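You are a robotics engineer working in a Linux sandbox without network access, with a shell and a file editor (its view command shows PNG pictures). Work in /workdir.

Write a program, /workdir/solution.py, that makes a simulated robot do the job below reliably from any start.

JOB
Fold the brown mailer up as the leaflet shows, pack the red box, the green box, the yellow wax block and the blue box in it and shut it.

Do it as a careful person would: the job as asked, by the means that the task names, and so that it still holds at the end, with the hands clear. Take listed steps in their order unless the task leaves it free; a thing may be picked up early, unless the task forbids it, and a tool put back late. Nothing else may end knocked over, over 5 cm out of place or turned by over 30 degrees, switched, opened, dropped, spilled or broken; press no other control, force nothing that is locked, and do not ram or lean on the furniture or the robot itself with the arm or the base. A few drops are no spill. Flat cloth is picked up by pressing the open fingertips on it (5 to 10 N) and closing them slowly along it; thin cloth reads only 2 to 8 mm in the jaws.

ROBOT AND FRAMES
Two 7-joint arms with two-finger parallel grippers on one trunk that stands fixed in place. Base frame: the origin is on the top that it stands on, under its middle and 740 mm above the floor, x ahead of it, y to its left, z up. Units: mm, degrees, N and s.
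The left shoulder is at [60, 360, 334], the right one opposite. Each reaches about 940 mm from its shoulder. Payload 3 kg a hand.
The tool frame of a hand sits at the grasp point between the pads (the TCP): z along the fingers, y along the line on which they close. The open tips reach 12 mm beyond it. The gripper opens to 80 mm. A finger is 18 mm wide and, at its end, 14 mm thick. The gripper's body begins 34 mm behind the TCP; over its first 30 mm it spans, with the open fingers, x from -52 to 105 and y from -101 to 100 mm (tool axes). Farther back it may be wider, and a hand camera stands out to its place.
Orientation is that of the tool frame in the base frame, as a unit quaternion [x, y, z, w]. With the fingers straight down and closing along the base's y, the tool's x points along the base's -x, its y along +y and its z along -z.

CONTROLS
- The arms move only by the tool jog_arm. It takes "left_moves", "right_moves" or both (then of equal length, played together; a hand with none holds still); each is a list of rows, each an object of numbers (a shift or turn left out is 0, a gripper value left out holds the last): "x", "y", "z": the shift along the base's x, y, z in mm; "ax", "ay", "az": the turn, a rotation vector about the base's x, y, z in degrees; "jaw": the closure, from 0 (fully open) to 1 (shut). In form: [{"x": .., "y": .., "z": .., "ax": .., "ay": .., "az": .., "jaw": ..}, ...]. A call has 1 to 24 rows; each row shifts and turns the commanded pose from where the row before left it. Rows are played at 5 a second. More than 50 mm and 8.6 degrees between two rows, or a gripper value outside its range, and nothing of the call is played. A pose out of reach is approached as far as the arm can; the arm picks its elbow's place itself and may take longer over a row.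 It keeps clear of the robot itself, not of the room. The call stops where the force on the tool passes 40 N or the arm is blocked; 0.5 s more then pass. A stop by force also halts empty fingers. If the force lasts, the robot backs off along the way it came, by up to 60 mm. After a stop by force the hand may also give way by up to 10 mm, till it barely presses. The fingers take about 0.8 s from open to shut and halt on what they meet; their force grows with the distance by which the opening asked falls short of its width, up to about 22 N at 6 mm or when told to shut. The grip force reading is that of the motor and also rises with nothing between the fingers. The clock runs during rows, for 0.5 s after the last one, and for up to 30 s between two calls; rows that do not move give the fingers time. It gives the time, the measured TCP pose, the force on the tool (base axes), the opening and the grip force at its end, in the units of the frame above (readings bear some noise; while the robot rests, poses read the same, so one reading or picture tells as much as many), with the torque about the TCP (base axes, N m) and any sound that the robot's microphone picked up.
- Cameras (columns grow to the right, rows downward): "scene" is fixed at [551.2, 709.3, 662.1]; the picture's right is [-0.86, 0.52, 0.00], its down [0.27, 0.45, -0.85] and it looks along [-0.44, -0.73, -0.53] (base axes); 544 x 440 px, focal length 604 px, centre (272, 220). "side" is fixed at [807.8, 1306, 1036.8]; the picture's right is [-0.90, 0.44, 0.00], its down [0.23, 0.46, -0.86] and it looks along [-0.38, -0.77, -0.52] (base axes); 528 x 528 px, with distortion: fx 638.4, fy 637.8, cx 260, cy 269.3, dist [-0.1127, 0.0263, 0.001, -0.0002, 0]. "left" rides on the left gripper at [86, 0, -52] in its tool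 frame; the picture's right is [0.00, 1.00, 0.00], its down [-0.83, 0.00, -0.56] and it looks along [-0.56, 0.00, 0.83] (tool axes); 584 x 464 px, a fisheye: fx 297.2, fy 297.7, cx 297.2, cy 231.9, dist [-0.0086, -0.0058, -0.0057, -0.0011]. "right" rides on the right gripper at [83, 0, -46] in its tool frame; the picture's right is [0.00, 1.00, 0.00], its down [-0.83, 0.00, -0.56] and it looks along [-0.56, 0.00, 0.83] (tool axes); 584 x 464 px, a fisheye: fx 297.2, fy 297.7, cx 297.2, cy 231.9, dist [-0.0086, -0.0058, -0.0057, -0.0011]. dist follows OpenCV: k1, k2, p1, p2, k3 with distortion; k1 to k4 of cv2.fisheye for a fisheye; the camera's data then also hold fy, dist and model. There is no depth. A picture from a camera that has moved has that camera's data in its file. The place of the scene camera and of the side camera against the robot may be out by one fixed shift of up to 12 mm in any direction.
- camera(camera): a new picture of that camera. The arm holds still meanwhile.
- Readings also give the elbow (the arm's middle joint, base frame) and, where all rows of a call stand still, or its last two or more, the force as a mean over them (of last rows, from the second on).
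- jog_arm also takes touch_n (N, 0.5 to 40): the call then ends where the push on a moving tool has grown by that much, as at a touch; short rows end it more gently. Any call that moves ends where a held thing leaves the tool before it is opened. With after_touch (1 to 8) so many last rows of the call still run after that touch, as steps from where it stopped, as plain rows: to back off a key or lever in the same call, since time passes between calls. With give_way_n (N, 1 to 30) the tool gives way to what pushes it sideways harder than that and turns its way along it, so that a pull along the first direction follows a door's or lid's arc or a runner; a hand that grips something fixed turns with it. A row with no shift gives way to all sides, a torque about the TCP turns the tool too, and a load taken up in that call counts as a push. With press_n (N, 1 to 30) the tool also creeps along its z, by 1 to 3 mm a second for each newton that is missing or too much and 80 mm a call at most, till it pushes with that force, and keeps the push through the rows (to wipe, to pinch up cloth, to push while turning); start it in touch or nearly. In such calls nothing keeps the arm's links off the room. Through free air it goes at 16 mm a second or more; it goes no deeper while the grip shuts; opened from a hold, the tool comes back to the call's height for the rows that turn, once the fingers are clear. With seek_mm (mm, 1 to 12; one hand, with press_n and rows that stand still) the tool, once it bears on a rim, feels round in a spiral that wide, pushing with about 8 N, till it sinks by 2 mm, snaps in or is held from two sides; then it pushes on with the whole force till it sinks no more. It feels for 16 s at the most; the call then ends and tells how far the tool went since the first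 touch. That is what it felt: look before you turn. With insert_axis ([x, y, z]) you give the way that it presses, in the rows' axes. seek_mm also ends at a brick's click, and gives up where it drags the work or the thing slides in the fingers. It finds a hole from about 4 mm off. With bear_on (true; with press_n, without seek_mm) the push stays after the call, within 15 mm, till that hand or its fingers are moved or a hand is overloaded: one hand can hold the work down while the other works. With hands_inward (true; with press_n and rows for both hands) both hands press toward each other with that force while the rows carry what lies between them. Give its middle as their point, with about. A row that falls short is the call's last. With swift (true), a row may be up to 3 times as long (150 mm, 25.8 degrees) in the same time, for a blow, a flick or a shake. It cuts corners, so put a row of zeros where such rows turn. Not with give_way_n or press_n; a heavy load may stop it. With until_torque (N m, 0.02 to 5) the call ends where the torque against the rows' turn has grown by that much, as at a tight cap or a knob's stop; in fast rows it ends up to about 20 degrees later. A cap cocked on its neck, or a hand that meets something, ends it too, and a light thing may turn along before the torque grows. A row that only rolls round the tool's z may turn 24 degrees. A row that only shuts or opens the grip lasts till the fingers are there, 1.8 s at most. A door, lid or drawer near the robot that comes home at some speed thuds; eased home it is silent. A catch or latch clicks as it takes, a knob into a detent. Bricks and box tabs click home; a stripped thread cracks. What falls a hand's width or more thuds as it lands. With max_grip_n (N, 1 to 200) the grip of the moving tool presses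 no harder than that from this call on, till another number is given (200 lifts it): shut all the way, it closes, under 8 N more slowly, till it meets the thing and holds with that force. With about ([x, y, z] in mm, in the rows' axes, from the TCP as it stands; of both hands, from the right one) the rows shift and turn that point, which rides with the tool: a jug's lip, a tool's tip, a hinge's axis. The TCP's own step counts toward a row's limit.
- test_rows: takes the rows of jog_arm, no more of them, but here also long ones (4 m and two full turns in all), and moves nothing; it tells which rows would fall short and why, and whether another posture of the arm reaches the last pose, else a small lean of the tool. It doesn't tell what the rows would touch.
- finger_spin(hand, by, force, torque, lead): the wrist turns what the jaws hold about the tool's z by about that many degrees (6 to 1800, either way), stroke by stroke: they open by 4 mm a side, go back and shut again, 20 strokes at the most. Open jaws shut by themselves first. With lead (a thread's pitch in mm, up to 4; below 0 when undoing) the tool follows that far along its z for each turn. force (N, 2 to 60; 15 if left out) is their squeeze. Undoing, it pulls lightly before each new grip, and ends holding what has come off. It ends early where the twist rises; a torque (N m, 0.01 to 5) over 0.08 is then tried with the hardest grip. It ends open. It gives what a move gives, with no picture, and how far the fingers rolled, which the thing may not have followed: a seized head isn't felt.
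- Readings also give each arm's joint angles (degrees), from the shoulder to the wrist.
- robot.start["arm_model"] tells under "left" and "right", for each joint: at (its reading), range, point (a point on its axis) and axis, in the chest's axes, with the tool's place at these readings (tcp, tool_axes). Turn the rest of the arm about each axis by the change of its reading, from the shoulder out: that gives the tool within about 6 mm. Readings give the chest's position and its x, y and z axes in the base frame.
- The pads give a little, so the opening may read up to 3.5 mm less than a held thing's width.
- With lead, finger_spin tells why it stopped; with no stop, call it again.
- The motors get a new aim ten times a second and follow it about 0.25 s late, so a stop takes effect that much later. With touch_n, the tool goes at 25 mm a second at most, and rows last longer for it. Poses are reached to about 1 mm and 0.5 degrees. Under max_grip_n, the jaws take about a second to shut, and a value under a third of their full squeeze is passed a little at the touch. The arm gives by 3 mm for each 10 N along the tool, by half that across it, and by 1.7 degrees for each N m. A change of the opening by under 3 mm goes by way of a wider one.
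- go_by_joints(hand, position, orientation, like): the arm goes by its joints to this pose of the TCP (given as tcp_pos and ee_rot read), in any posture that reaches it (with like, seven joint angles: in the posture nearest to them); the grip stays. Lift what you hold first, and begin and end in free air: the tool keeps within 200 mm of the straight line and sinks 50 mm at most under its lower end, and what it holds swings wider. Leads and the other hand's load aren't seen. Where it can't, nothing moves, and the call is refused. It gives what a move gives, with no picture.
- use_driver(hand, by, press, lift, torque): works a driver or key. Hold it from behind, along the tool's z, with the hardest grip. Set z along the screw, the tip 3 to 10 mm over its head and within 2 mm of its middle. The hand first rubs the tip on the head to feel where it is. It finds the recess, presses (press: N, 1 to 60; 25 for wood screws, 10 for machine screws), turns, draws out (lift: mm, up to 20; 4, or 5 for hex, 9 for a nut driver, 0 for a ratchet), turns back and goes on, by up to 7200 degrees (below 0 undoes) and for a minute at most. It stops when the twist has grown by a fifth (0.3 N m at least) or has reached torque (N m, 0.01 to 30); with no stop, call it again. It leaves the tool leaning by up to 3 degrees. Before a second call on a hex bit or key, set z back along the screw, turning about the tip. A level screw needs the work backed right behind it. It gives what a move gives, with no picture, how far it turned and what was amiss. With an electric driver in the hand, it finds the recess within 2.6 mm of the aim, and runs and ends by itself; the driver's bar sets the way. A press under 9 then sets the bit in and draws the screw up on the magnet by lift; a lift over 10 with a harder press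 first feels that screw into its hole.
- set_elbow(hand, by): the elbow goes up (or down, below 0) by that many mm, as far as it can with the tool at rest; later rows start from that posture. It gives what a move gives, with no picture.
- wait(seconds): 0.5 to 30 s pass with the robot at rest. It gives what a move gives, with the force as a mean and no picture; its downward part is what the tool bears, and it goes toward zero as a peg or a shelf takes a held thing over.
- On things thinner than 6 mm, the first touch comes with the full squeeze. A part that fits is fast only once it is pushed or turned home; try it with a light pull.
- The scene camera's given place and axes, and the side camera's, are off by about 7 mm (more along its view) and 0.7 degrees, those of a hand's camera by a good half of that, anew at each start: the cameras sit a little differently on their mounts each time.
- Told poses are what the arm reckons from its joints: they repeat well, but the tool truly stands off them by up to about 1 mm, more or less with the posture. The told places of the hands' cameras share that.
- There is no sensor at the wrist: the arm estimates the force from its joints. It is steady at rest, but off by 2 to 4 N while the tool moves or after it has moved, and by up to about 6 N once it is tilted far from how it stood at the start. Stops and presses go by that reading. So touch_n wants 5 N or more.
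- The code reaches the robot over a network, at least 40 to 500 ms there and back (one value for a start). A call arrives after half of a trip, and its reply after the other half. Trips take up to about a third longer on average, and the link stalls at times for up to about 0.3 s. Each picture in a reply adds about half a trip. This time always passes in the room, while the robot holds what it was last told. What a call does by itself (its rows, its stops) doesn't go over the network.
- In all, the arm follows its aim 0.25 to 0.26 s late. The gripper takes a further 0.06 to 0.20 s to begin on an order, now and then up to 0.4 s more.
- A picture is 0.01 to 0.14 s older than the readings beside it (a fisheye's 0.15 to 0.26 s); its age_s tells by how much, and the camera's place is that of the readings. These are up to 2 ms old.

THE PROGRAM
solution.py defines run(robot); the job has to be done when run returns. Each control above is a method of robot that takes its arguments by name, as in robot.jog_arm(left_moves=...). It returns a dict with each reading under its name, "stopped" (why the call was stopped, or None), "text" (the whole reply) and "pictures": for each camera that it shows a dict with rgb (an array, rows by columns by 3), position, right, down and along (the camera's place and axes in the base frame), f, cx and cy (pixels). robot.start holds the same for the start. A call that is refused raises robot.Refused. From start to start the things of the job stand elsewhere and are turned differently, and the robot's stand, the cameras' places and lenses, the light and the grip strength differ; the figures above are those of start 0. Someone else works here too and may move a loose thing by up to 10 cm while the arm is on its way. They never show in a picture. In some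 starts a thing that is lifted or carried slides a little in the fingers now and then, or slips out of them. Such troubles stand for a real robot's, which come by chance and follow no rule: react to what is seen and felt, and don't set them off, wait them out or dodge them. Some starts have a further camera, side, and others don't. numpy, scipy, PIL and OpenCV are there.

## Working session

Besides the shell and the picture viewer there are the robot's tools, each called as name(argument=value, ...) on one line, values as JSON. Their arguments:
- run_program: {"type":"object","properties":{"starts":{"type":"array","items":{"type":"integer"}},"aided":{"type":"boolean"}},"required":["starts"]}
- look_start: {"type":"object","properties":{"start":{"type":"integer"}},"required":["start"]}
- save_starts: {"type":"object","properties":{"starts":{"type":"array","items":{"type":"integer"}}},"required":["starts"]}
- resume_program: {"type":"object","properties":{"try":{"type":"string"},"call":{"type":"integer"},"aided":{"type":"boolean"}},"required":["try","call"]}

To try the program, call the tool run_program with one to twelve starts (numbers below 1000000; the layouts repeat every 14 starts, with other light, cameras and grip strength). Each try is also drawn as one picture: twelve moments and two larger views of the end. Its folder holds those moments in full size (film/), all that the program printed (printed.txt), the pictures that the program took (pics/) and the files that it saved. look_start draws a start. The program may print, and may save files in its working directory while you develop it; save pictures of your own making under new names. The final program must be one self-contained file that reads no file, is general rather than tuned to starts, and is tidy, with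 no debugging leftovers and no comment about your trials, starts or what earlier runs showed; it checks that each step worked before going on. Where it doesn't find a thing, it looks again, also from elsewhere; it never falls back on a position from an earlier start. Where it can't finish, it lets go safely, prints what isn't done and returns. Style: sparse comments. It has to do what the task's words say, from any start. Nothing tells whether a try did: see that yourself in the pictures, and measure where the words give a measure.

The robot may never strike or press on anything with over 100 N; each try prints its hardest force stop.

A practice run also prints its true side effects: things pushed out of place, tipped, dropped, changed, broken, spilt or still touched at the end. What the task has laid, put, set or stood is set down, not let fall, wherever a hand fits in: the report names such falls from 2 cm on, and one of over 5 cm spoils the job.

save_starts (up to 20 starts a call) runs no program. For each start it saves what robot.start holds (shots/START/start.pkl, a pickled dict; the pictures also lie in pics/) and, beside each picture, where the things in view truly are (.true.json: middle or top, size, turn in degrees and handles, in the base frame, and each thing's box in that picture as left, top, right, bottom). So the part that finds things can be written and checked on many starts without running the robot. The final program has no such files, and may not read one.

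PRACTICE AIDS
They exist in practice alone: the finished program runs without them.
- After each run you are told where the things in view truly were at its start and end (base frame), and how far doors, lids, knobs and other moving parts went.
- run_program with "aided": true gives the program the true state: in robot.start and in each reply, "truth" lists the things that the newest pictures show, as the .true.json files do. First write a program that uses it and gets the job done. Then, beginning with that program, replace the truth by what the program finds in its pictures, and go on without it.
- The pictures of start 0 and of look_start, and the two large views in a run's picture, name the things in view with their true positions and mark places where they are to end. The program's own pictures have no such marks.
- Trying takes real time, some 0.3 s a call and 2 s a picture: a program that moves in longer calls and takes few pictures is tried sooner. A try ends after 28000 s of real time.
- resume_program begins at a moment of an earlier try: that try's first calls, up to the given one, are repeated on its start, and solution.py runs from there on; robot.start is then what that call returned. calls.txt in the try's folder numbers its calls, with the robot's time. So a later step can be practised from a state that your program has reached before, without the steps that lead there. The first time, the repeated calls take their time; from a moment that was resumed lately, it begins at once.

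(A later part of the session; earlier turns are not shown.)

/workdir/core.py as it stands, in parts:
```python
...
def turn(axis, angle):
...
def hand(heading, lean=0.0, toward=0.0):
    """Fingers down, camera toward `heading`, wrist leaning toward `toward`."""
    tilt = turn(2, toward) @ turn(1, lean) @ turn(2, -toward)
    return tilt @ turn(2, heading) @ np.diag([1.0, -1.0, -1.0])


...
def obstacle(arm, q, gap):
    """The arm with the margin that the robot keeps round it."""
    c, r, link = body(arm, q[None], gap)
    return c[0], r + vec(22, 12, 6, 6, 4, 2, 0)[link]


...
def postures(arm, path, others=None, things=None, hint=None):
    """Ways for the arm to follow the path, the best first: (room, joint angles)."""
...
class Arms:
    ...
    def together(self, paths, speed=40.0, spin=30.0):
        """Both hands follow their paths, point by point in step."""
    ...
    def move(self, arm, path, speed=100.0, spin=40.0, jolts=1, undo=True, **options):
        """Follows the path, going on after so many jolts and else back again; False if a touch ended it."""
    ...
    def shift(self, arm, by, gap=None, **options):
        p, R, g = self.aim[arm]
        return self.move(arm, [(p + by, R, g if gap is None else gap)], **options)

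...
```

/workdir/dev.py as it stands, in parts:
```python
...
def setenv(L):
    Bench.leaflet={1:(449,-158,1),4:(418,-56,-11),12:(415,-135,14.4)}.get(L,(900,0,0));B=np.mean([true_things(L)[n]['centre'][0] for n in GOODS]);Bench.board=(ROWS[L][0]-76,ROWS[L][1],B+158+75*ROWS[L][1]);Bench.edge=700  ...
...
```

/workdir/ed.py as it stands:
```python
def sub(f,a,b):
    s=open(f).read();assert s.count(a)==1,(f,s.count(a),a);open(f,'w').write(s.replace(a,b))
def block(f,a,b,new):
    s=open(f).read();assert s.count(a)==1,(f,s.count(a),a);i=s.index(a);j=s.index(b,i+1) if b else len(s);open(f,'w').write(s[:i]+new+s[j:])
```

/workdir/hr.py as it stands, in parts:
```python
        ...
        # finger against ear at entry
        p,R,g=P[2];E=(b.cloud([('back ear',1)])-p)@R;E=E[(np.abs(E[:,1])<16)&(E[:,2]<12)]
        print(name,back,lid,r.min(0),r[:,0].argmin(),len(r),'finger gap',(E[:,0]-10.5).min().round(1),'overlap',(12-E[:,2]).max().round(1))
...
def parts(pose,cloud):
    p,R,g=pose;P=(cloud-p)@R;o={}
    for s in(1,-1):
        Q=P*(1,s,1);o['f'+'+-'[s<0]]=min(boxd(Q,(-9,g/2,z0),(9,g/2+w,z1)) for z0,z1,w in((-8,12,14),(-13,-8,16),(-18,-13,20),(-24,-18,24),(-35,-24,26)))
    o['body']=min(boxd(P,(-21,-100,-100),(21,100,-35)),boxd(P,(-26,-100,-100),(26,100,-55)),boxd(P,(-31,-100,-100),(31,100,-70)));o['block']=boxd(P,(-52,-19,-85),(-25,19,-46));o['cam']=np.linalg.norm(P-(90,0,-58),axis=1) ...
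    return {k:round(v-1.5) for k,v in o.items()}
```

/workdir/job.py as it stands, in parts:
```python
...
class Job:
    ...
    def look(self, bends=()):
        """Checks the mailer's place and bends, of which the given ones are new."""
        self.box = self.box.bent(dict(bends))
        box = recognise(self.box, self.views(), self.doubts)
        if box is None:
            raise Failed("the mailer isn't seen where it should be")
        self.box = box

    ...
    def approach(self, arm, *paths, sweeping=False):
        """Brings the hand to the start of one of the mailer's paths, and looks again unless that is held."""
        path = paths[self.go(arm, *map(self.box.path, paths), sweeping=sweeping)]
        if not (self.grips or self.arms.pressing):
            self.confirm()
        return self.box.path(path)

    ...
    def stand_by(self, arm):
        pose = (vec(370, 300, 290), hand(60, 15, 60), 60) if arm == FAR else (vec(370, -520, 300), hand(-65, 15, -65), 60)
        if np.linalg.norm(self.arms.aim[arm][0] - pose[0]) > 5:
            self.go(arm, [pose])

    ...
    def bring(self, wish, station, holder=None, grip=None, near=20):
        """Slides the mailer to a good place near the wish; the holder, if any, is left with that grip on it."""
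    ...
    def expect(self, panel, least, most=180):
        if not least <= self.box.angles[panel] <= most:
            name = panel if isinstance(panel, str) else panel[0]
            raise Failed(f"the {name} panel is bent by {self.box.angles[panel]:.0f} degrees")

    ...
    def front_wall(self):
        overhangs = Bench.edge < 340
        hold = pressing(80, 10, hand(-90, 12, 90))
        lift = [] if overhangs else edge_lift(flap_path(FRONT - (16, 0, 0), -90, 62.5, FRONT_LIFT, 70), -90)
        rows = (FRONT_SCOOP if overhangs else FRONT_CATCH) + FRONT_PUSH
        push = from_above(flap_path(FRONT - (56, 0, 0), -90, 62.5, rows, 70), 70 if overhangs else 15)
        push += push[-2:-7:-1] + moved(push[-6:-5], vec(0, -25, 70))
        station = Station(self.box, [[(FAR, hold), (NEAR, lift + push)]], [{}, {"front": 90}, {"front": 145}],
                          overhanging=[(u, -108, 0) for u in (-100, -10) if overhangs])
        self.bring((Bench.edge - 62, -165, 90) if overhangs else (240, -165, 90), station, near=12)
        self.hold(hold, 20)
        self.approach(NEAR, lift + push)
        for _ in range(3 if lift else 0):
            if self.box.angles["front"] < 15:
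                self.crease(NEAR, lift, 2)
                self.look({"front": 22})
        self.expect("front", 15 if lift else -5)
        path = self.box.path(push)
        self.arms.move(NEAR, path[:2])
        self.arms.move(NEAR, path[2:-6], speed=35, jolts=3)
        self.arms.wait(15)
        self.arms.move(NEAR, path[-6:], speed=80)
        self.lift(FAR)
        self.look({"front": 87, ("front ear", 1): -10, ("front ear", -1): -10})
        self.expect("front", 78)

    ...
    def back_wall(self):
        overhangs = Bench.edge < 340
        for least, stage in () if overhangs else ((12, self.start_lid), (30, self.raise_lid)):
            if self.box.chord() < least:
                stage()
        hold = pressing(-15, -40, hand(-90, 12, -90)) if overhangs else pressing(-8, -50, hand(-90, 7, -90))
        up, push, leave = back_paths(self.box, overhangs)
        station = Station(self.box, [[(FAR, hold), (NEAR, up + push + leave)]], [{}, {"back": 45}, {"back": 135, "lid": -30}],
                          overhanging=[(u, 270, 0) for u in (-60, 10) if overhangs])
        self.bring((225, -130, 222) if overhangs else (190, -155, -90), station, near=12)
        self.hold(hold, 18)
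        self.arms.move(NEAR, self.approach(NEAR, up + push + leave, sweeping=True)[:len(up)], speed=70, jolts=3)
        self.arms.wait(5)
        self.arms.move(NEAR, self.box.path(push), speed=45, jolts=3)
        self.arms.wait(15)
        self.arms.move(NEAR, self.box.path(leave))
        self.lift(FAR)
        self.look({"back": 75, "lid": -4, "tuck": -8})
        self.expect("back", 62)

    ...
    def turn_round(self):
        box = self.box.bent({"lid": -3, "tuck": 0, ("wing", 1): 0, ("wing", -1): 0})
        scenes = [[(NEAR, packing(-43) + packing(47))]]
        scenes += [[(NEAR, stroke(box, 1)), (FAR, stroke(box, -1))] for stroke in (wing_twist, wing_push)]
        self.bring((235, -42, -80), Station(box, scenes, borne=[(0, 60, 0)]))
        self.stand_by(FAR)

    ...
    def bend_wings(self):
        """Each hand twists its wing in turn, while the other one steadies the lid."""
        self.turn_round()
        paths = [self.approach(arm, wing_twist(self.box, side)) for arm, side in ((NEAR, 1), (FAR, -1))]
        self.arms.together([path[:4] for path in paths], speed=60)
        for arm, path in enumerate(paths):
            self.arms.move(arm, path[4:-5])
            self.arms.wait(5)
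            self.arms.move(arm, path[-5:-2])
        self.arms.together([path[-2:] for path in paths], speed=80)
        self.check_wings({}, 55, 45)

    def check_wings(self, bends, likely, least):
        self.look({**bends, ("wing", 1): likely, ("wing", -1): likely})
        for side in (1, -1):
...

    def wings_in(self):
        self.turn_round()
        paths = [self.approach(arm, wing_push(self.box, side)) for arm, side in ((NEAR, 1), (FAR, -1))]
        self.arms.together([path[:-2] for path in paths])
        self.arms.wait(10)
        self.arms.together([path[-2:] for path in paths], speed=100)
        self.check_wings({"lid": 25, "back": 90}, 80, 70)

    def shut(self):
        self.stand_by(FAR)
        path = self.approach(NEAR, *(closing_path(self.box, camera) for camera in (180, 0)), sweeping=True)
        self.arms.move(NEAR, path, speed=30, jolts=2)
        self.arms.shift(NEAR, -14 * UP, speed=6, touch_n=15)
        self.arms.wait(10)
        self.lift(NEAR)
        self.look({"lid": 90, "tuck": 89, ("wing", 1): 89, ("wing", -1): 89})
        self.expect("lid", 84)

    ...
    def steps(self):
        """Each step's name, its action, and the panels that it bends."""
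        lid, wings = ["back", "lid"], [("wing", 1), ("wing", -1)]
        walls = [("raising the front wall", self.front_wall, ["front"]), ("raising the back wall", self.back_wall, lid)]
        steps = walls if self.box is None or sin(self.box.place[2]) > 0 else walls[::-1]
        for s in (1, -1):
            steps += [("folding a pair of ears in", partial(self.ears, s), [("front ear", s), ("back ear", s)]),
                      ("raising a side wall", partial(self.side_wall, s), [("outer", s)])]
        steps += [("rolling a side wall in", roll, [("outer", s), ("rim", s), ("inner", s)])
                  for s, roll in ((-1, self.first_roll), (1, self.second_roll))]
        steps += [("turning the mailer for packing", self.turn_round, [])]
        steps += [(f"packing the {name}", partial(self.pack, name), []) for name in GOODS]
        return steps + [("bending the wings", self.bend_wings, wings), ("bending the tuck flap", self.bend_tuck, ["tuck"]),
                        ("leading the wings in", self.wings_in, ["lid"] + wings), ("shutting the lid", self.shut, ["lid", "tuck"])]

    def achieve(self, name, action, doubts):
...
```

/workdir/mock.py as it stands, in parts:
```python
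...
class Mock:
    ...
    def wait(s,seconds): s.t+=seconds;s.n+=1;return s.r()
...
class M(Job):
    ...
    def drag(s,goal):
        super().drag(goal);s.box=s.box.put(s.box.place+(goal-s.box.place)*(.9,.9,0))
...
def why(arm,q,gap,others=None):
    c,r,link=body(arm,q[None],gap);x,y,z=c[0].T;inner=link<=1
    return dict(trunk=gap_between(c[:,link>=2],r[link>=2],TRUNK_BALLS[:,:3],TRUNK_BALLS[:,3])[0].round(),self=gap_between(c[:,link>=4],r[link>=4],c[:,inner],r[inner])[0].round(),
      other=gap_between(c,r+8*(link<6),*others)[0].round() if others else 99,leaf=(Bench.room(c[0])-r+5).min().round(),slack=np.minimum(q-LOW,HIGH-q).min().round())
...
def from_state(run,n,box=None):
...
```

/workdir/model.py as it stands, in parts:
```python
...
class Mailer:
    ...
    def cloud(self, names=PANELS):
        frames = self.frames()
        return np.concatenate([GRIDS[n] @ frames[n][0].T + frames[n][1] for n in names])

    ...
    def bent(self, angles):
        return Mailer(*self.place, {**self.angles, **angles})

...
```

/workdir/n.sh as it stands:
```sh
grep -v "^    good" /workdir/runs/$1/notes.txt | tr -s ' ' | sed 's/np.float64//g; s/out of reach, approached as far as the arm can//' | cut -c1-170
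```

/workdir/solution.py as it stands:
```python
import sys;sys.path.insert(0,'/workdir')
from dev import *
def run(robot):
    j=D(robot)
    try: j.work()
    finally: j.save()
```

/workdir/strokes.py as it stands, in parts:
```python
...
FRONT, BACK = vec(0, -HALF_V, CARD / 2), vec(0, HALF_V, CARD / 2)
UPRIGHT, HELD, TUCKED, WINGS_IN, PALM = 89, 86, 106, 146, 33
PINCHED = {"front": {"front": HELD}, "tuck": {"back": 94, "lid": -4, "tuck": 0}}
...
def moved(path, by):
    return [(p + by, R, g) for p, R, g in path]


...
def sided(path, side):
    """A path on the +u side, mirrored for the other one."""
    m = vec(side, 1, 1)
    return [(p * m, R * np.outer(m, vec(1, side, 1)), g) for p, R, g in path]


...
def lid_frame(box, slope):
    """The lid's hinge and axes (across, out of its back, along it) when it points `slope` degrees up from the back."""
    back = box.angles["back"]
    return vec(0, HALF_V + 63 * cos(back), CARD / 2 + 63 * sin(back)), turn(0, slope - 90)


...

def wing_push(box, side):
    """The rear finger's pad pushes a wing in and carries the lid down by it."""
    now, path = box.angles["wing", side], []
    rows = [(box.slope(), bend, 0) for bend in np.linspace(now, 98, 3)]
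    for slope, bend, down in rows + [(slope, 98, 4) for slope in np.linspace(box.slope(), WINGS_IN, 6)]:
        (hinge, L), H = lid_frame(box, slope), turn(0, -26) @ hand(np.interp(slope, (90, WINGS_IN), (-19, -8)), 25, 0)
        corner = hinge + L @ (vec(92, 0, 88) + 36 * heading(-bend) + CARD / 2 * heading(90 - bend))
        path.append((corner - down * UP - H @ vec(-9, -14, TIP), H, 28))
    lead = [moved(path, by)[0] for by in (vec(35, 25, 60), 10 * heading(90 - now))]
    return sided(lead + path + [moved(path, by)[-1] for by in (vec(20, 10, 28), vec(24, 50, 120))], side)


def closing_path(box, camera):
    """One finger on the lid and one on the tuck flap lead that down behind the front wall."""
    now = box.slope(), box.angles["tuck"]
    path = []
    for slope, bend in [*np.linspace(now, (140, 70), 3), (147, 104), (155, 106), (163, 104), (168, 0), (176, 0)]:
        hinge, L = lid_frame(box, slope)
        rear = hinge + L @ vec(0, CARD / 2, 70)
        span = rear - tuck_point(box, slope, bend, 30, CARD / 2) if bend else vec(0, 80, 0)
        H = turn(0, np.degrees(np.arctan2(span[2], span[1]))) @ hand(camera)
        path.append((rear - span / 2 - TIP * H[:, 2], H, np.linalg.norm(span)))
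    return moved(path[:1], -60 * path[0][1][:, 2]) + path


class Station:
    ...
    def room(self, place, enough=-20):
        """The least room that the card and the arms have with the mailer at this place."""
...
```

```bash
cd /workdir
python3 - <<'E'
from ed import *
block('strokes.py','def wing_push','def closing_path','''def wing_squeeze(box, side, camera=180, lean=45):
    """One fingertip sweeps a wing far in while the other one backs the lid."""
    hinge, L = lid_frame(box, box.slope())
    H, path = L @ hand(camera, lean, 0), []
    for u, along, behind, gap in ((170, 125, 4, 29), (138, 88, 4, 29), (86, 88, 4, 29), (78, 90, 0, 24), (SQUEEZED, 92, 0, 24)):
        path.append((hinge + L @ vec(u, CARD / 2 + behind - gap / 2, along) - H @ vec(-9 * cos(camera), 0, TIP), H, gap))
    return sided(path, side)


def lid_push(box, camera):
    """The fingers push the lid over while the hand bears on its top, so that the mailer stays put."""
    path = []
    for slope in np.linspace(box.slope(), 165, 12):
        hinge, L = lid_frame(box, slope)
        tip = vec(0, CARD / 2 + max(0, 12 * sin(slope) + 36 * cos(slope)), 125 - min(42.5 / sin(slope), 58))
        path.append((hinge + L @ tip + vec(0, 14, TIP), hand(camera), 0))
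    return [moved(path, vec(0, 3, z))[0] for z in (75, 6)] + path


''')
sub('strokes.py','UPRIGHT, HELD, TUCKED, WINGS_IN, PALM = 89, 86, 106, 146, 33','UPRIGHT, HELD, TUCKED, SQUEEZED, PALM = 89, 86, 106, 68, 33')
E
cat > t.py <<'E'
from mock import *
from hr import parts
ang={'front':86,'back':86,'lid':-3,'tuck':-10,**{(n,s):a for s in(1,-1) for n,a in(('front ear',90),('back ear',90),('outer',90),('rim',80),('inner',100),('wing',52))}}
b=Mailer(0,0,0,ang)
for cam in(0,180):
  for lean in(40,45,50,55):
    P=wing_squeeze(b,1,cam,lean)
    print(cam,lean,[{k:v for k,v in parts(P[-1],b.bent({'tuck':t}).cloud(['tuck'])).items() if v<15} for t in(-10,60)],parts(P[-1],b.bent({('wing',1):140}).cloud(['lid',('wing',1)])))
for L,place in((0,(235,-42,-80)),(0,(250,-20,-88)),(4,(205,-42,-86)),(12,(215,-42,-80))):
  setenv(L);B=b.put(place);th=cKDTree(B.cloud());print(L,place,round(B.room()))
  for cam in(0,180):
    for lean in(40,45,50,55):
      o=None;s=''
      for arm,side in((0,1),(1,-1)):
        path=B.path(wing_squeeze(b,side,cam,lean));w=core.postures(arm,path,o,th)
        if not w: s+=' none';continue
        r,t=w[0];ws=[why(arm,q,24,o) for q in t];m={k:int(min(x[k] for x in ws)) for k in ws[0]}
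        s+=f" | {r:.0f} {t[-1].round().astype(int)} { {k:v for k,v in m.items() if v<12} }";o=obstacle(arm,t[-1],24)
      print('  ',cam,lean,' '.join(s.split()))
E
python3 t.py; grep -h "station" mk/4.txt mk/12.txt mk/1.txt | tail -40 | tr -s ' ' | tr '\n' ';'
```

```text
0 40 [{'f-': 4, 'body': 1, 'block': -4}, {'f+': 12, 'f-': 4, 'body': 1, 'block': 7}] {'f+': 1, 'f-': 0, 'body': 6, 'block': 22, 'cam': 76}
0 45 [{'f-': 7, 'body': 5, 'block': -4}, {'f-': 7, 'body': 4, 'block': 8}] {'f+': 1, 'f-': 0, 'body': 6, 'block': 20, 'cam': 75}
0 50 [{'f-': 11, 'body': 8, 'block': -1}, {'f-': 11, 'body': 8, 'block': 10}] {'f+': 1, 'f-': 0, 'body': 7, 'block': 19, 'cam': 72}
0 55 [{'f-': 13, 'body': 11, 'block': 3}, {'f-': 13, 'body': 11, 'block': 13}] {'f+': 1, 'f-': 0, 'body': 8, 'block': 19, 'cam': 69}
180 40 [{'f+': 4, 'body': 1, 'cam': 6}, {'f+': 4, 'f-': 12, 'body': 1}] {'f+': 0, 'f-': 1, 'body': 6, 'block': 38, 'cam': 53}
180 45 [{'f+': 7, 'body': 5, 'cam': 7}, {'f+': 7, 'body': 4}] {'f+': 0, 'f-': 1, 'body': 6, 'block': 40, 'cam': 55}
180 50 [{'f+': 11, 'body': 8, 'cam': 7}, {'f+': 11, 'body': 8}] {'f+': 0, 'f-': 1, 'body': 7, 'block': 41, 'cam': 55}
180 55 [{'f+': 13, 'body': 11, 'cam': 10}, {'f+': 13, 'body': 11}] {'f+': 0, 'f-': 1, 'body': 8, 'block': 42, 'cam': 54}
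0 (235, -42, -80) 21
   0 40 | 30 [ 24 -12 10 163 73 43 -127] {'slack': 8} none
   0 45 | 30 [ 22 -10 9 163 77 47 -133] {'slack': 9} none
   0 50 | 30 [ 20 -9 8 163 81 51 -138] {'slack': 9} | 1 [ -68 76 68 161 -124 20 31] {'trunk': 5, 'self': 1, 'slack': 5}
   0 55 | 30 [ 16 -7 9 163 84 56 -143] {'slack': 10} none
   180 40 | 30 [ 25 -11 8 163 73 43 53] {'slack': 8} none
   180 45 | 30 [ 23 -10 8 163 77 47 47] {'slack': 9} none
   180 50 | 30 [ 20 -9 8 163 81 51 42] {'slack': 9} | -3 [ -68 77 68 162 -124 21 -150] {'trunk': 3, 'self': -3, 'slack': 5}
   180 55 | 30 [ 18 -7 7 163 84 55 37] {'slack': 10} none
0 (250, -20, -88) 6
   0 40 | 30 [ -2 -14 39 163 85 44 -126] {'slack': 5} | 21 [ -15 -17 59 161 95 44 -122] {'slack': 3}
   0 45 | 30 [ -4 -13 39 164 90 48 -132] {'slack': 5} | 15 [ 3 -11 40 162 99 41 -130] {'slack': 3}
   0 50 | 29 [ 8 -10 24 164 92 48 -137] {'slack': 5} | 12 [ 15 -8 25 162 103 43 -137] {'slack': 2}
   0 55 | 30 [ 5 -8 24 164 95 53 -143] {'slack': 5} | 12 [ -3 -8 40 163 107 50 -142] {'slack': 2}
   180 40 | 30 [ -1 -14 39 163 85 44 54] {'slack': 5} | 20 [-11 -16 56 161 95 43 57] {'slack': 3}
   180 45 | 30 [ -5 -13 39 164 90 48 48] {'slack': 5} | 15 [ 2 -11 41 162 99 41 50] {'slack': 3}
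   180 50 | 29 [ 9 -10 23 164 92 48 43] {'slack': 5} | 12 [ 17 -8 23 162 103 43 43] {'slack': 2}
   180 55 | 30 [ 6 -8 23 164 95 53 37] {'slack': 5} | 12 [ -2 -8 39 163 107 50 38] {'slack': 2}
4 (205, -42, -86) 58
   0 40 none none
   0 45 none none
   0 50 none none
   0 55 | 1 [ -34 -34 67 173 103 79 -140] {'slack': 0} | 25 [ -59 67 67 156 -142 6 51] {}
   180 40 none none
   180 45 none none
   180 50 none | 15 [ -63 69 68 161 -122 14 -150] {'slack': 8}
   180 55 | 0 [-33 -33 66 173 103 78 40] {'slack': 0} | 25 [ -59 67 67 156 -142 6 -128] {}
12 (215, -42, -80) 10
   0 40 | 30 [ 15 -15 21 166 77 45 -127] {'slack': 5} none
   0 45 | 30 [ 26 -13 7 166 79 46 -133] {'slack': 5} none
   0 50 | 30 [ 23 -11 7 166 83 50 -138] {'slack': 6} none
   0 55 | 30 [ 20 -9 7 166 86 55 -143] {'slack': 6} none
   180 40 | 30 [ 13 -15 23 166 77 46 53] {'slack': 5} none
   180 45 | 30 [ 26 -13 7 166 79 46 47] {'slack': 5} none
   180 50 | 30 [ 23 -11 7 166 83 50 42] {'slack': 6} none
   180 55 | 30 [ 21 -9 6 166 86 55 37] {'slack': 6} none
 station [ 66. -110. -96.] 7.5 2s; station [ 125. -128. -96.] 12.0 1s; station [ 179. -155. -96.] 12.0 1s; station [ 199. -131. 96.] 7.7 31s; station [ 254. -169. 94.] 12.0 3s; station [205. 0. 102.] 7.3 35s; station [ 267. -131. 106.] 11.9 3s; station [275. -94. 106.] 12.0 6s; station [ 265. -105. 88.] 12.0 3s; station [235. -42. -80.] 12.0 0s; station [ 70. -140. -88.] 11.1 1s; station [ 125. -150. -88.] 12.0 0s; station [ 182. -155. -88.] 10.4 1s; station [ 240. -165. 90.] 7.7 16s; station [ 265. -180. 100.] 9.2 14s; station [ 280. -180. 94.] 12.0 0s; station [250. -53. 96.] 4.7 27s; station [ 260. -105. 112.] 12.0 0s; station [ 265. -105. 88.] 12.0 6s; station [235. -42. -80.] 12.0 0s; station [ 119. -170. -99.] 5.5 1s; station [ 170. -172. -99.] 11.7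 1s; station [ 201. -170. -99.] 10.6 1s; station [ 240. -165. 90.] 7.7 15s; station [ 295. -213. 88.] 9.9 23s; station [280. -53. 90.] 7.1 28s; station [ 260. -105. 112.] 12.0 0s; station [ 265. -105. 88.] 12.0 4s; station [235. -42. -80.] 12.0 0s;
```

```bash
cd /workdir && cat > t.py <<'E'
from mock import *
ang={'front':86,'back':86,'lid':-3,'tuck':60,**{(n,s):a for s in(1,-1) for n,a in(('front ear',90),('back ear',90),('outer',90),('rim',80),('inner',100),('wing',52))}}
b=Mailer(0,0,0,ang);setenv(0)
def sq(side,lean,first):
    hinge, L = lid_frame(b, b.slope());H=L@hand(180,lean,0)
    return sided([(hinge + L @ vec(u, CARD / 2 + behind - gap / 2, along) - H @ vec(9, 0, TIP), H, gap) for u, along, behind, gap in (first,(134, 88, 4, 29), (86, 88, 4, 29), (68, 92, 0, 24))],side)
for first in((170,125,4,29),(140,140,4,29)):
 print(first)
 for yaw in(-72,-80,-90,-98):
  for x in(225,240):
    s=''
    for y in(-100,-80,-60,-40,-20,0):
      B=b.put((x,y,yaw));th=cKDTree(B.cloud());r=[]
      for arm,side in((0,1),(1,-1)):
        w=core.postures(arm,B.path(sq(side,45,first)),None,th);r.append(round(w[0][0]) if w else -9)
      s+=f' {y}:{r[0]},{r[1]}'
    print(yaw,x,s)
E
python3 t.py
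```

```text
(170, 125, 4, 29)
-72 225  -100:30,13 -80:30,-9 -60:30,-9 -40:30,-9 -20:30,-9 0:30,-9
-72 240  -100:30,-9 -80:30,-9 -60:30,-9 -40:30,-9 -20:30,-9 0:30,-9
-80 225  -100:30,19 -80:30,-9 -60:30,-9 -40:30,-9 -20:30,-9 0:30,-9
-80 240  -100:30,23 -80:30,-9 -60:30,-9 -40:30,-9 -20:30,-9 0:30,-9
-90 225  -100:-9,30 -80:-9,27 -60:-9,17 -40:-9,10 -20:-9,3 0:0,0
-90 240  -100:12,30 -80:12,30 -60:12,30 -40:12,24 -20:11,17 0:14,14
-98 225  -100:-9,30 -80:-9,30 -60:-9,30 -40:-9,30 -20:-9,30 0:-9,30
-98 240  -100:-9,30 -80:-9,30 -60:-9,30 -40:-9,30 -20:-9,30 0:-9,30
(140, 140, 4, 29)
-72 225  -100:30,30 -80:30,-9 -60:30,-9 -40:30,-9 -20:30,-9 0:30,-9
-72 240  -100:30,30 -80:30,30 -60:30,-9 -40:30,-9 -20:30,-9 0:30,-9
-80 225  -100:30,30 -80:30,18 -60:30,-9 -40:30,-9 -20:30,-9 0:30,-9
-80 240  -100:30,30 -80:30,22 -60:30,3 -40:30,-9 -20:30,-9 0:30,-9
-90 225  -100:-9,30 -80:-9,30 -60:-9,30 -40:-9,22 -20:1,13 0:7,7
-90 240  -100:12,30 -80:11,30 -60:12,30 -40:12,30 -20:15,28 0:21,21
-98 225  -100:-9,30 -80:-9,30 -60:-9,30 -40:-9,30 -20:-9,30 0:-9,30
-98 240  -100:-9,30 -80:-9,30 -60:-9,30 -40:-9,30 -20:-9,30 0:-9,30
```

```bash
cd /workdir && python3 - <<'E'
from ed import *
block('strokes.py','def wing_squeeze','def lid_push','''def wing_squeeze(box, side):
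    """One fingertip sweeps a wing far in while the other one backs the lid."""
    hinge, L = lid_frame(box, box.slope())
    H, path = L @ turn(0, -9) @ hand(180, 45, 0), []
    for u, along, ahead, gap in ((145, 140, 22, 29), (136, 88, 22, 29), (88, 90, 22, 29), (80, 93, 22, 26), (SQUEEZED, 95, 22, 26)):
        path.append((hinge + L @ vec(u, -ahead, along) - H @ vec(9, -gap / 2, TIP), H, gap))
    return sided(path, side)


''')
E
cat > t.py <<'E'
from mock import *
from hr import parts
ang={'front':86,'back':86,'lid':-3,'tuck':60,**{(n,s):a for s in(1,-1) for n,a in(('front ear',90),('back ear',90),('outer',90),('rim',80),('inner',100),('wing',52))}}
b=Mailer(0,0,0,ang);setenv(0)
P=wing_squeeze(b,1)
for p,w in zip(P,(45,45,103,122,140)): print(parts(p,b.cloud(['lid','tuck'])),parts(p,b.bent({('wing',1):w}).cloud([('wing',1)])))
P=lid_push(b,0)
for p,s in list(zip(P[2:],np.linspace(83,165,12)))[::2]: print(round(s),p[0],parts(p,b.bent({'lid':s-86}).cloud(['lid'])))
for yaw in(-80,-86,-92):
  for x in(225,240):
    s=''
    for y in(-80,-60,-40,-20,0):
      B=b.put((x,y,yaw));th=cKDTree(B.cloud());r=[]
      for arm,path in((0,wing_squeeze(b,1)),(1,wing_squeeze(b,-1)),(0,lid_push(b,0)),(0,lid_push(b,180)),(0,closing_path(b.bent({'lid':35}),180))):
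        w=core.postures(arm,B.path(path),None,None);r.append(round(w[0][0]) if w else -9)
      s+=f' {y}:{r}'
    print(yaw,x,s.replace(', ',','))
E
python3 t.py
```

```text
{'f+': 53, 'f-': 57, 'body': 91, 'block': 120, 'cam': 99} {'f+': 50, 'f-': 42, 'body': 89, 'block': 102, 'cam': 114}
{'f+': 43, 'f-': 48, 'body': 67, 'block': 108, 'cam': 54} {'f+': 34, 'f-': 5, 'body': 46, 'block': 72, 'cam': 63}
{'f+': 5, 'f-': 20, 'body': 20, 'block': 60, 'cam': 43} {'f+': 5, 'f-': 1, 'body': 23, 'block': 60, 'cam': 58}
{'f+': 0, 'f-': 18, 'body': 14, 'block': 52, 'cam': 45} {'f+': 0, 'f-': 1, 'body': 19, 'block': 52, 'cam': 62}
{'f+': 1, 'f-': 12, 'body': 4, 'block': 40, 'cam': 47} {'f+': 2, 'f-': 1, 'body': 12, 'block': 40, 'cam': 68}
83 [  0.  109.6 155.7] {'f+': -1, 'f-': 25, 'body': 2, 'block': 15, 'cam': 16}
98 [  0.   79.  158.8] {'f+': 1, 'f-': 21, 'body': 6, 'block': 19, 'cam': 20}
113 [  0.   52.7 149.6] {'f+': 1, 'f-': 13, 'body': 5, 'block': 21, 'cam': 23}
128 [  0.   39.5 133.6] {'f+': 1, 'f-': 11, 'body': 5, 'block': 32, 'cam': 34}
143 [  0.   29.6 118.2] {'f+': 1, 'f-': 9, 'body': 12, 'block': 43, 'cam': 44}
158 [  0.   20.5 103.3] {'f+': 1, 'f-': 5, 'body': 25, 'block': 52, 'cam': 50}
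-80 225  -80:[30,9,30,30,9] -60:[30,0,30,30,4] -40:[30,-9,30,-9,-9] -20:[30,-9,30,-9,-9] 0:[30,-9,30,-9,-9]
-80 240  -80:[30,22,30,30,3] -60:[30,9,30,24,-9] -40:[30,2,30,-9,-9] -20:[30,-9,30,-9,-9] 0:[30,-9,30,-9,-9]
-86 225  -80:[30,30,30,30,4] -60:[30,26,30,30,-4] -40:[30,17,30,30,-9] -20:[30,11,30,-9,-9] 0:[30,5,30,-9,-9]
-86 240  -80:[30,30,30,30,5] -60:[30,30,30,30,2] -40:[30,30,30,-9,-9] -20:[30,24,30,-9,-9] 0:[30,21,30,-9,-9]
-92 225  -80:[10,30,30,19,-1] -60:[10,30,30,30,-9] -40:[11,30,30,30,-9] -20:[11,30,30,-9,-9] 0:[16,30,30,-9,-9]
-92 240  -80:[26,30,30,24,-4] -60:[22,30,30,30,-9] -40:[24,30,30,30,-9] -20:[27,30,30,-9,-9] 0:[30,30,30,-9,-9]
```

```bash
cd /workdir && python3 - <<'E'
from ed import *
sub('strokes.py','125 - min(42.5 / sin(slope), 58))','125 - min(51 / sin(slope), 60))')
block('job.py','    def wings_in','    def shut','''    def squeeze_wings(self):
        self.turn_round()
        paths = [self.approach(arm, wing_squeeze(self.box, side)) for arm, side in ((NEAR, 1), (FAR, -1))]
        self.arms.together(paths, speed=25)
        self.arms.wait(5)
        self.arms.together([path[-2::-1] for path in paths], speed=60)
        self.check_wings(82, 72)

    def bend_lid(self):
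        self.stand_by(FAR)
        path = self.approach(NEAR, *(lid_push(self.box, camera) for camera in (0, 180)))
        self.arms.move(NEAR, path[:2], speed=40)
        self.arms.move(NEAR, path[2:3], speed=6, jolts=2)
        self.arms.wait(1.6)  # DEV
        self.arms.move(NEAR, path[3:7], speed=30, jolts=2)  # DEV
        self.arms.wait(1.6)  # DEV
        self.arms.move(NEAR, path[7:], speed=30, jolts=2)  # DEV 3:
        self.arms.wait(10)
        self.arms.move(NEAR, path[-2:-7:-1] + moved(path[-6:-5], vec(30, 0, 80)))
        self.look({"lid": 35, "back": 90, ("wing", 1): 85, ("wing", -1): 85})
        self.expect("lid", 25)

''')
sub('job.py','''        self.check_wings({}, 55, 45)

    def check_wings(self, bends, likely, least):
        self.look({**bends, ("wing", 1): likely, ("wing", -1): likely})''','''        self.check_wings(53, 45)

    def check_wings(self, likely, least):
        self.look({("wing", 1): likely, ("wing", -1): likely})''')
sub('job.py','''("leading the wings in", self.wings_in, ["lid"] + wings), ("shutting''','''("folding the wings in", self.squeeze_wings, wings), ("bending the lid", self.bend_lid, ["lid"]),
                        ("shutting''')
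sub('job.py','(wing_twist, wing_push)]','(wing_twist, wing_squeeze)]')
sub('job.py','self.bring((235, -42, -80)','self.bring((238, -45, -86)')
sub('job.py','''        self.arms.move(NEAR, path, speed=30, jolts=2)
        self.arms.shift(NEAR, -14 * UP, speed=6''','''        for part in (path[:2], path[2:4], path[4:5], path[5:6], path[6:7], path[7:8], path[8:]):  # DEV
            self.arms.move(NEAR, part, speed=30, jolts=2)
            self.arms.wait(1.6)  # DEV
        self.arms.shift(NEAR, -14 * UP, speed=6''')
sub('job.py','self.expect("back", 62)','self.expect("back", 71)')
E
cat > t.py <<'E'
from mock import *
j=from_state('066_start6',443)
for st in j.steps()[13:]: j.achieve(*st)
E
python3 t.py -v | tr -s ' ' | cut -c1-170; cp runs/069_start6/solution.py solution.py
```

```text
== bending the wings 0 0
 station [238. -45. -86.] 12.0 0s
 MOCK plan N [ 370. -520. 300.] room 30 [ -31 -26 0 148 9 71 -150] [ -31 -26 0 148 9 71 -150] 2 {}
 MOCK route 2 () 0.3 [26.4 97.1]
 MOCK plan F [168. -10. 138.] room -10 [ 88 -1 -16 163 -16 12 -172] [ 79 -6 -6 162 -11 18 -183] 13 {'trunk': (-10, 3)}
 MOCK plan F [168. -10. 138.] room -10 [ 84 -1 -12 163 -16 12 8] [ 74 -6 -1 162 -9 18 -4] 13 {'trunk': (-10, 3)}
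 MOCK plan F [174. -90. 138.] room 30 [ 75 11 1 143 -8 32 -177] [ 74 7 2 141 -9 36 -182] 13 {}
 MOCK route 3 () 1.4 [14.4 35. ]
 MOCK plan F [370. 300. 290.] room 30 [ 4 -36 0 158 15 65 -123] [ 4 -36 0 158 15 65 -123] 2 {}
 MOCK route 2 () 0.2 [35. 35.]
 MOCK plan N [ 285. -171. 218.] room 21 [ -25 -47 56 162 53 66 -101] [-11 -63 57 170 60 68 -46] 28 {'slack': (4, 11)}
 MOCK plan F [267. 86. 218.] room 30 [ 43 -25 0 164 15 39 -46] [ 39 -29 16 167 17 37 6] 28 {'slack': (5, 11)}
== bending the tuck flap 67.1 31
 MOCK plan F [370. 300. 290.] room 30 [ 4 -36 0 158 15 65 -123] [ 4 -36 0 158 15 65 -123] 2 {}
 MOCK plan N [293. -41. 276.] room 30 [ 69 -6 -26 131 11 71 -56] [ 61 -28 -3 159 -28 40 -16] 22 {}
 MOCK plan N [223. -46. 127.] room 30 [ 73 -25 -14 158 -6 47 -30] [ 50 -7 12 165 -61 20 26] 8 {}
 MOCK route 2 () 0.2 [35. 10.9]
== folding the wings in 113.1 50
 MOCK plan N [ 314. -123. 160.] room 30 [ 13 -22 -3 166 55 60 63] [ 23 -11 4 164 74 50 57] 8 {}
 MOCK route 2 () 0.2 [18.6 48.4]
 MOCK plan F [302. 43. 160.] room 29 [ 16 -25 14 169 78 51 69] [ 23 -7 22 160 96 40 60] 8 {'slack': (5, 0)}
== bending the lid 139.0 62
 MOCK plan F [370. 300. 290.] room 30 [ 4 -36 0 158 15 65 -123] [ 4 -36 0 158 15 65 -123] 2 {}
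 MOCK plan N [258. -44. 95.] room -19 [ 48 -10 0 148 0 42 -46] [ 53 3 5 161 -1 17 -35] 16 {}
 MOCK plan N [257.7 -43.6 94.6] none
Traceback (most recent call last):
  File "/workdir/t.py", line 3, in <module>
    for st in j.steps()[13:]: j.achieve(*st)
                              ~~~~~~~~~^^^^^
  File "/workdir/mock.py", line 49, in achieve
    t=time.time();print('==',name,s.arms.reading['t'],s.arms.robot.n);action()
                                                                      ~~~~~~^^
  File "/workdir/job.py", line 499, in bend_lid
    path = self.approach(NEAR, *(lid_push(self.box, camera) for camera in (0, 180)))
  File "/workdir/job.py", line 84, in approach
    path = paths[self.go(arm, *map(self.box.path, paths), sweeping=sweeping)]
                 ~~~~~~~^^^^^^^^^^^^^^^^^^^^^^^^^^^^^^^^^^^^^^^^^^^^^^^^^^^^
  File "/workdir/job.py", line 80, in go
    return self.arms.approach(arm, *paths, sweeping=sweeping)
           ~~~~~~~~~~~~~~~~~~^^^^^^^^^^^^^^^^^^^^^^^^^^^^^^^^
  File "/workdir/mock.py", line 53, in _lap
    k=_ap(s,arm,*paths,sweeping=sweeping);w=_p(arm,paths[k],s.balls(1-arm),None if sweeping else s.things,s.joints(arm))
  File "/workdir/core.py", line 452, in approach
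    raise Failed(f"the {self.names[arm]} arm finds no free way")
core.Failed: the right arm finds no free way
```

```bash
cd /workdir && python3 - <<'E'
from ed import *
sub('job.py','lid_push(self.box, camera) for camera in (0, 180)))','lid_push(self.box, camera) for camera in (0, 180)), sweeping=True)')
E
python3 t.py -v | tr -s ' ' | cut -c1-170 | tail -9
```

```text
 MOCK route 2 () 0.3 [18.6 48.4]
 MOCK plan F [302. 43. 160.] room 29 [ 16 -25 14 169 78 51 69] [ 23 -7 22 160 96 40 60] 8 {'slack': (5, 0)}
== bending the lid 139.0 62
 MOCK plan F [370. 300. 290.] room 30 [ 4 -36 0 158 15 65 -123] [ 4 -36 0 158 15 65 -123] 2 {}
 MOCK plan N [258. -44. 95.] room 30 [ 48 -10 0 148 0 42 -46] [ 53 3 5 161 -1 17 -35] 16 {}
 MOCK route 2 () 0.2 [57.6 20.8]
== shutting the lid 178.8 77
 MOCK plan N [191.9 -48.2 82.9] none
 MOCK plan N [192. -48. 83.] room 30 [ 74 -2 -27 141 23 69 -61] [ 69 1 -2 167 0 12 -27] 13 {}
```

resume_program(try="066_start6", call=443, aided=true)

```text
start 6: the program ran to its end; ended at 1461 s after 314 calls; force stops 0; side effects: none; picture: runs/071_start6/film.png
truly, at the start (base frame, mm): brown mailer middle [192.0, -155.0, 2.0], turned 100.0 degrees; red box middle [73.0, 173.0, 22.0], turned 96.0 degrees; brown mailer inside top [188.0, -156.0, 3.0], turned 100.0 degrees; green box middle [6.0, 166.0, 22.0], turned 96.0 degrees; yellow wax block middle [204.0, 187.0, 21.0], turned 96.0 degrees; blue box middle [140.0, 181.0, 21.0], turned 96.0 degrees
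truly, at the end (base frame, mm): brown mailer middle [273.0, -43.0, 2.0], turned -85.0 degrees; brown mailer tuck flap middle [207.0, -48.0, 134.0], turned to 28.1 degrees (shut 90.0, open 0.0); brown mailer lid middle [287.0, -42.0, 98.0], turned to 59.2 degrees (shut 90.0, open 0.0); brown mailer right lid wing middle [281.0, -135.0, 79.0], turned to 88.2 degrees (shut 90.0, open 0.0); brown mailer left lid wing middle [265.0, 50.0, 79.0], turned to 88.2 degrees (shut 90.0, open 0.0); brown mailer front wall middle [207.0, -48.0, 33.0], turned to 85.2 degrees (shut 90.0, open 0.0); brown mailer right wall top middle [282.0, -143.0, 64.0], turned to 93.1 degrees (shut 90.0, open 0.0); brown mailer left wall top middle [265.0, 57.0, 65.0], turned to 90.1 degrees (shut 90.0, open 0.0); brown mailer right front ear middle [244.0, -146.0, 34.0], turned to 89.5 degrees (shut 90.0, open 0.0); brown mailer right inner wall middle [281.0, -139.0, 33.0], turned to 86.2 degrees (shut 90.0, open 0.0); brown mailer right outer wall middle [282.0, -146.0, 33.0], turned to 89.5 degrees (shut 90.0, open 0.0); brown mailer back wall middle [338.0, -37.0, 33.0], turned to 87.9 degrees (shut 90.0, open 0.0); brown mailer left outer wall middle [264.0, 60.0, 33.0], turned to 89.5 degrees (shut 90.0, open 0.0); order board middle [110.0, 177.0, 6.0], turned 96.0 degrees
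truly, parts that move: brown mailer lid turns from 90 (shut) to 0 (open) degrees: -2.4 at the start, -6.7 to 90.2 on the way, 59.2 at the end; brown mailer right wall top turns from 90 (shut) to 0 (open) degrees: 75.8 at the start, 75.8 to 93.5 on the way, 93.1 at the end; brown mailer right lid wing turns from 90 (shut) to 0 (open) degrees: 3 at the start, 2.9 to 139.2 on the way, 88.2 at the end; brown mailer right inner wall turns from 90 (shut) to 0 (open) degrees: 103.4 at the start, 85.9 to 103.4 on the way, 86.2 at the end; brown mailer tuck flap turns from 90 (shut) to 0 (open) degrees: -14.5 at the start, -14.5 to 103.6 on the way, 28.1 at the end; brown mailer right outer wall turns from 90 (shut) to 0 (open) degrees: 89.7 at the start, 89.5 to 89.7 on the way, 89.5 at the end; brown mailer right front ear turns from 90 (shut) to 0 (open) degrees: 89.6 at the start, 89.5 to 89.6 on the way, 89.5 at the end; brown mailer back wall turns from 90 (shut) to 0 (open) degrees: 85.8 at the start, 85.5 to 88 on the way, 87.9 at the end
While shutting the lid, the lid panel is bent by 59 degrees; trying again.
While shutting the lid, the lid panel is bent by 59 degrees; trying again.
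While shutting the lid, the lid panel is bent by 59 degrees; trying again.
FAILED the lid panel is bent by 59 degrees
```

```bash
cd /workdir; ./n.sh 071_start6 | awk '/== folding the wings/{f=1} f' | head -52
```

```text
== folding the wings in 523
#530 t1060 approach/squeeze_wings [238. -45. -85.] 
#536 t1071 approach/squeeze_wings [238. -45. -85.] 
#540 t1086 held [236. -46. -85.] wing+=139 wing-=139
 N [ 82.9 72.8 159.5] err [-0.2 -0. -0.2] F [-1.5 -3.9 2. ] q [ 21 -9 5 162 72 51 58] gap 26.4
 F [-82.5 72.4 159.9] err [-0.6 -0.4 0.2] F [2.8 2.3 0.4] q [ 22 -7 22 160 95 41 61] gap 25.8
#545 t1092 check_wings/squeeze_wings [236. -46. -85.] wing+=82 wing-=82
== bending the lid 545
#554 t1109 approach/bend_lid [236. -46. -85.] 
#558 t1118 held [236. -46. -85.] tuck=98
 N [ -0.5 113. 154.2] err [2. 0.6 7.7] F [ 2.5 -5.8 22.2] q [ 44 0 5 150 2 31 -48] gap 0.0
#561 t1125 held [236. -46. -85.] tilt2 lid=27 tuck=69
 N [ -0.9 58. 147.4] err [0.5 1. 5.7] F [-2.7 -0.7 17.3] q [ 46 -5 8 157 2 28 -43] gap 0.0
#564 t1140 held [236. -46. -85.] lid=78 tuck=60 rim+=94 inner+=86 wing+=89 rim-=90 wing-=89
 N [-0.3 19.4 94.8] err [-0.6 0.3 0.2] F [0.4 0.3 2.8] q [ 48 2 10 161 -1 16 -36] gap 0.0
#569 t1144 bend_lid [236. -46. -85.] lid=50
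== shutting the lid 569
#575 t1152 approach/shut [236. -46. -85.] 
#578 t1159 held [236. -46. -85.] 
 N [ 0.3 -13.4 139. ] err [-0.3 -0.4 0.4] F [0.7 1. 0.3] q [ 55 -4 2 155 24 46 -58] gap 75.0
#581 t1164 held [236. -46. -85.] lid=54 tuck=68
 N [ 0.1 -16.9 132.4] err [-0.2 -0.1 0.5] F [-0.3 0.7 0.6] q [ 56 -5 4 158 22 38 -54] gap 71.2
#584 t1169 held [249. -45. -84.] lid=68 tuck=70
 N [ 0.4 -19.8 115.5] err [-0.5 -0.4 -0.3] F [-0.6 0.7 1.9] q [ 54 -5 10 165 3 20 -34] gap 57.5
#587 t1174 held [253. -45. -85.] lid=74
 N [ 0.4 -25.9 102.9] err [-0.7 -0.5 -0.2] F [-0.6 -0.3 1.8] q [ 46 -3 16 167 -29 13 -5] gap 56.6
#590 t1178 held [253. -44. -85.] lid=80 tuck=67
 N [ 0.2 -31.4 89.9] err [-1.3 -0.3 -0.1] F [-0.9 -0.2 3. ] q [ 43 1 17 164 -66 15 29] gap 56.6
#593 t1182 held [254. -45. -85.] back=88 lid=83 tuck=60
 N [ 0.4 -41.3 93. ] err [-0.1 -0.4 0.6] F [1.2 0.4 2.5] q [ 47 -1 20 167 2 14 -30] gap 80.1
#596 t1186 held [254. -45. -85.] lid=87 tuck=43
 N [ -0.1 -43.3 85.3] err [-0.6 0. 2.5] F [-0.6 0.8 6.7] q [ 46 1 20 167 -2 12 -26] gap 79.9
#599 t1201 held [254. -44. -85.] lid=90 tuck=16
 N [ 0.3 -43.2 80.9] err [-0.1 -0.2 0. ] F [-0.2 -0.4 7.2] q [ 47 2 19 167 -5 11 -25] gap 79.9
#604 t1204 shut [254. -44. -85.] lid=59 tuck=28
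WITHDRAW the lid panel is bent by 59 degrees
#615 t1220 find_mailer [254. -44. -85.] 
#626 t1237 approach/shut [254. -44. -85.] 
#629 t1244 held [254. -44. -85.] 
 N [ 0.9 -24.6 131.6] err [ 0.4 -0.8 0.5] F [2. 0.4 0.6] q [ 50 -2 6 154 25 46 -60] gap 80.1
#632 t1249 held [255. -44. -84.] lid=61 tuck=34
 N [ -0.2 -17.6 132.2] err [0.2 0.3 0.3] F [ 0.2 -0.6 0.1] q [ 51 -4 7 156 21 39 -55] gap 71.1
#635 t1253 held [262. -43. -85.] lid=74
 N [ 0.6 -20.5 116.5] err [ 0. -0.6 0.7] F [ 0.9 -0.5 1.5] q [ 50 -4 12 164 3 20 -36] gap 57.1
#638 t1258 held [263. -43. -85.] lid=81
 N [ 0.4 -26.5 103.4] err [-0.1 -0.4 0.2] F [-0.5 -0.2 1.1] q [ 44 -2 15 165 -28 13 -9] gap 56.3
#641 t1263 held [263. -43. -85.] lid=88
 N [ 0.2 -31.2 90.7] err [ 0.1 -0.2 0.6] F [-1. 0.6 3.7] q [ 42 2 15 162 -66 14 26] gap 56.3
#644 t1267 held [262. -44. -85.] lid=81
 N [ 0.5 -42. 92.8] err [ 0.4 -0.5 0.3] F [ 0.7 -0.6 1.7] q [ 43 0 21 166 0 15 -31] gap 79.7
#647 t1271 held [262. -44. -85.] lid=88
 N [ 0.4 -44.2 83.5] err [-0.3 -0.5 0.7] F [ 0.5 -0.1 1.5] q [ 43 2 21 165 -4 13 -28] gap 79.7
```

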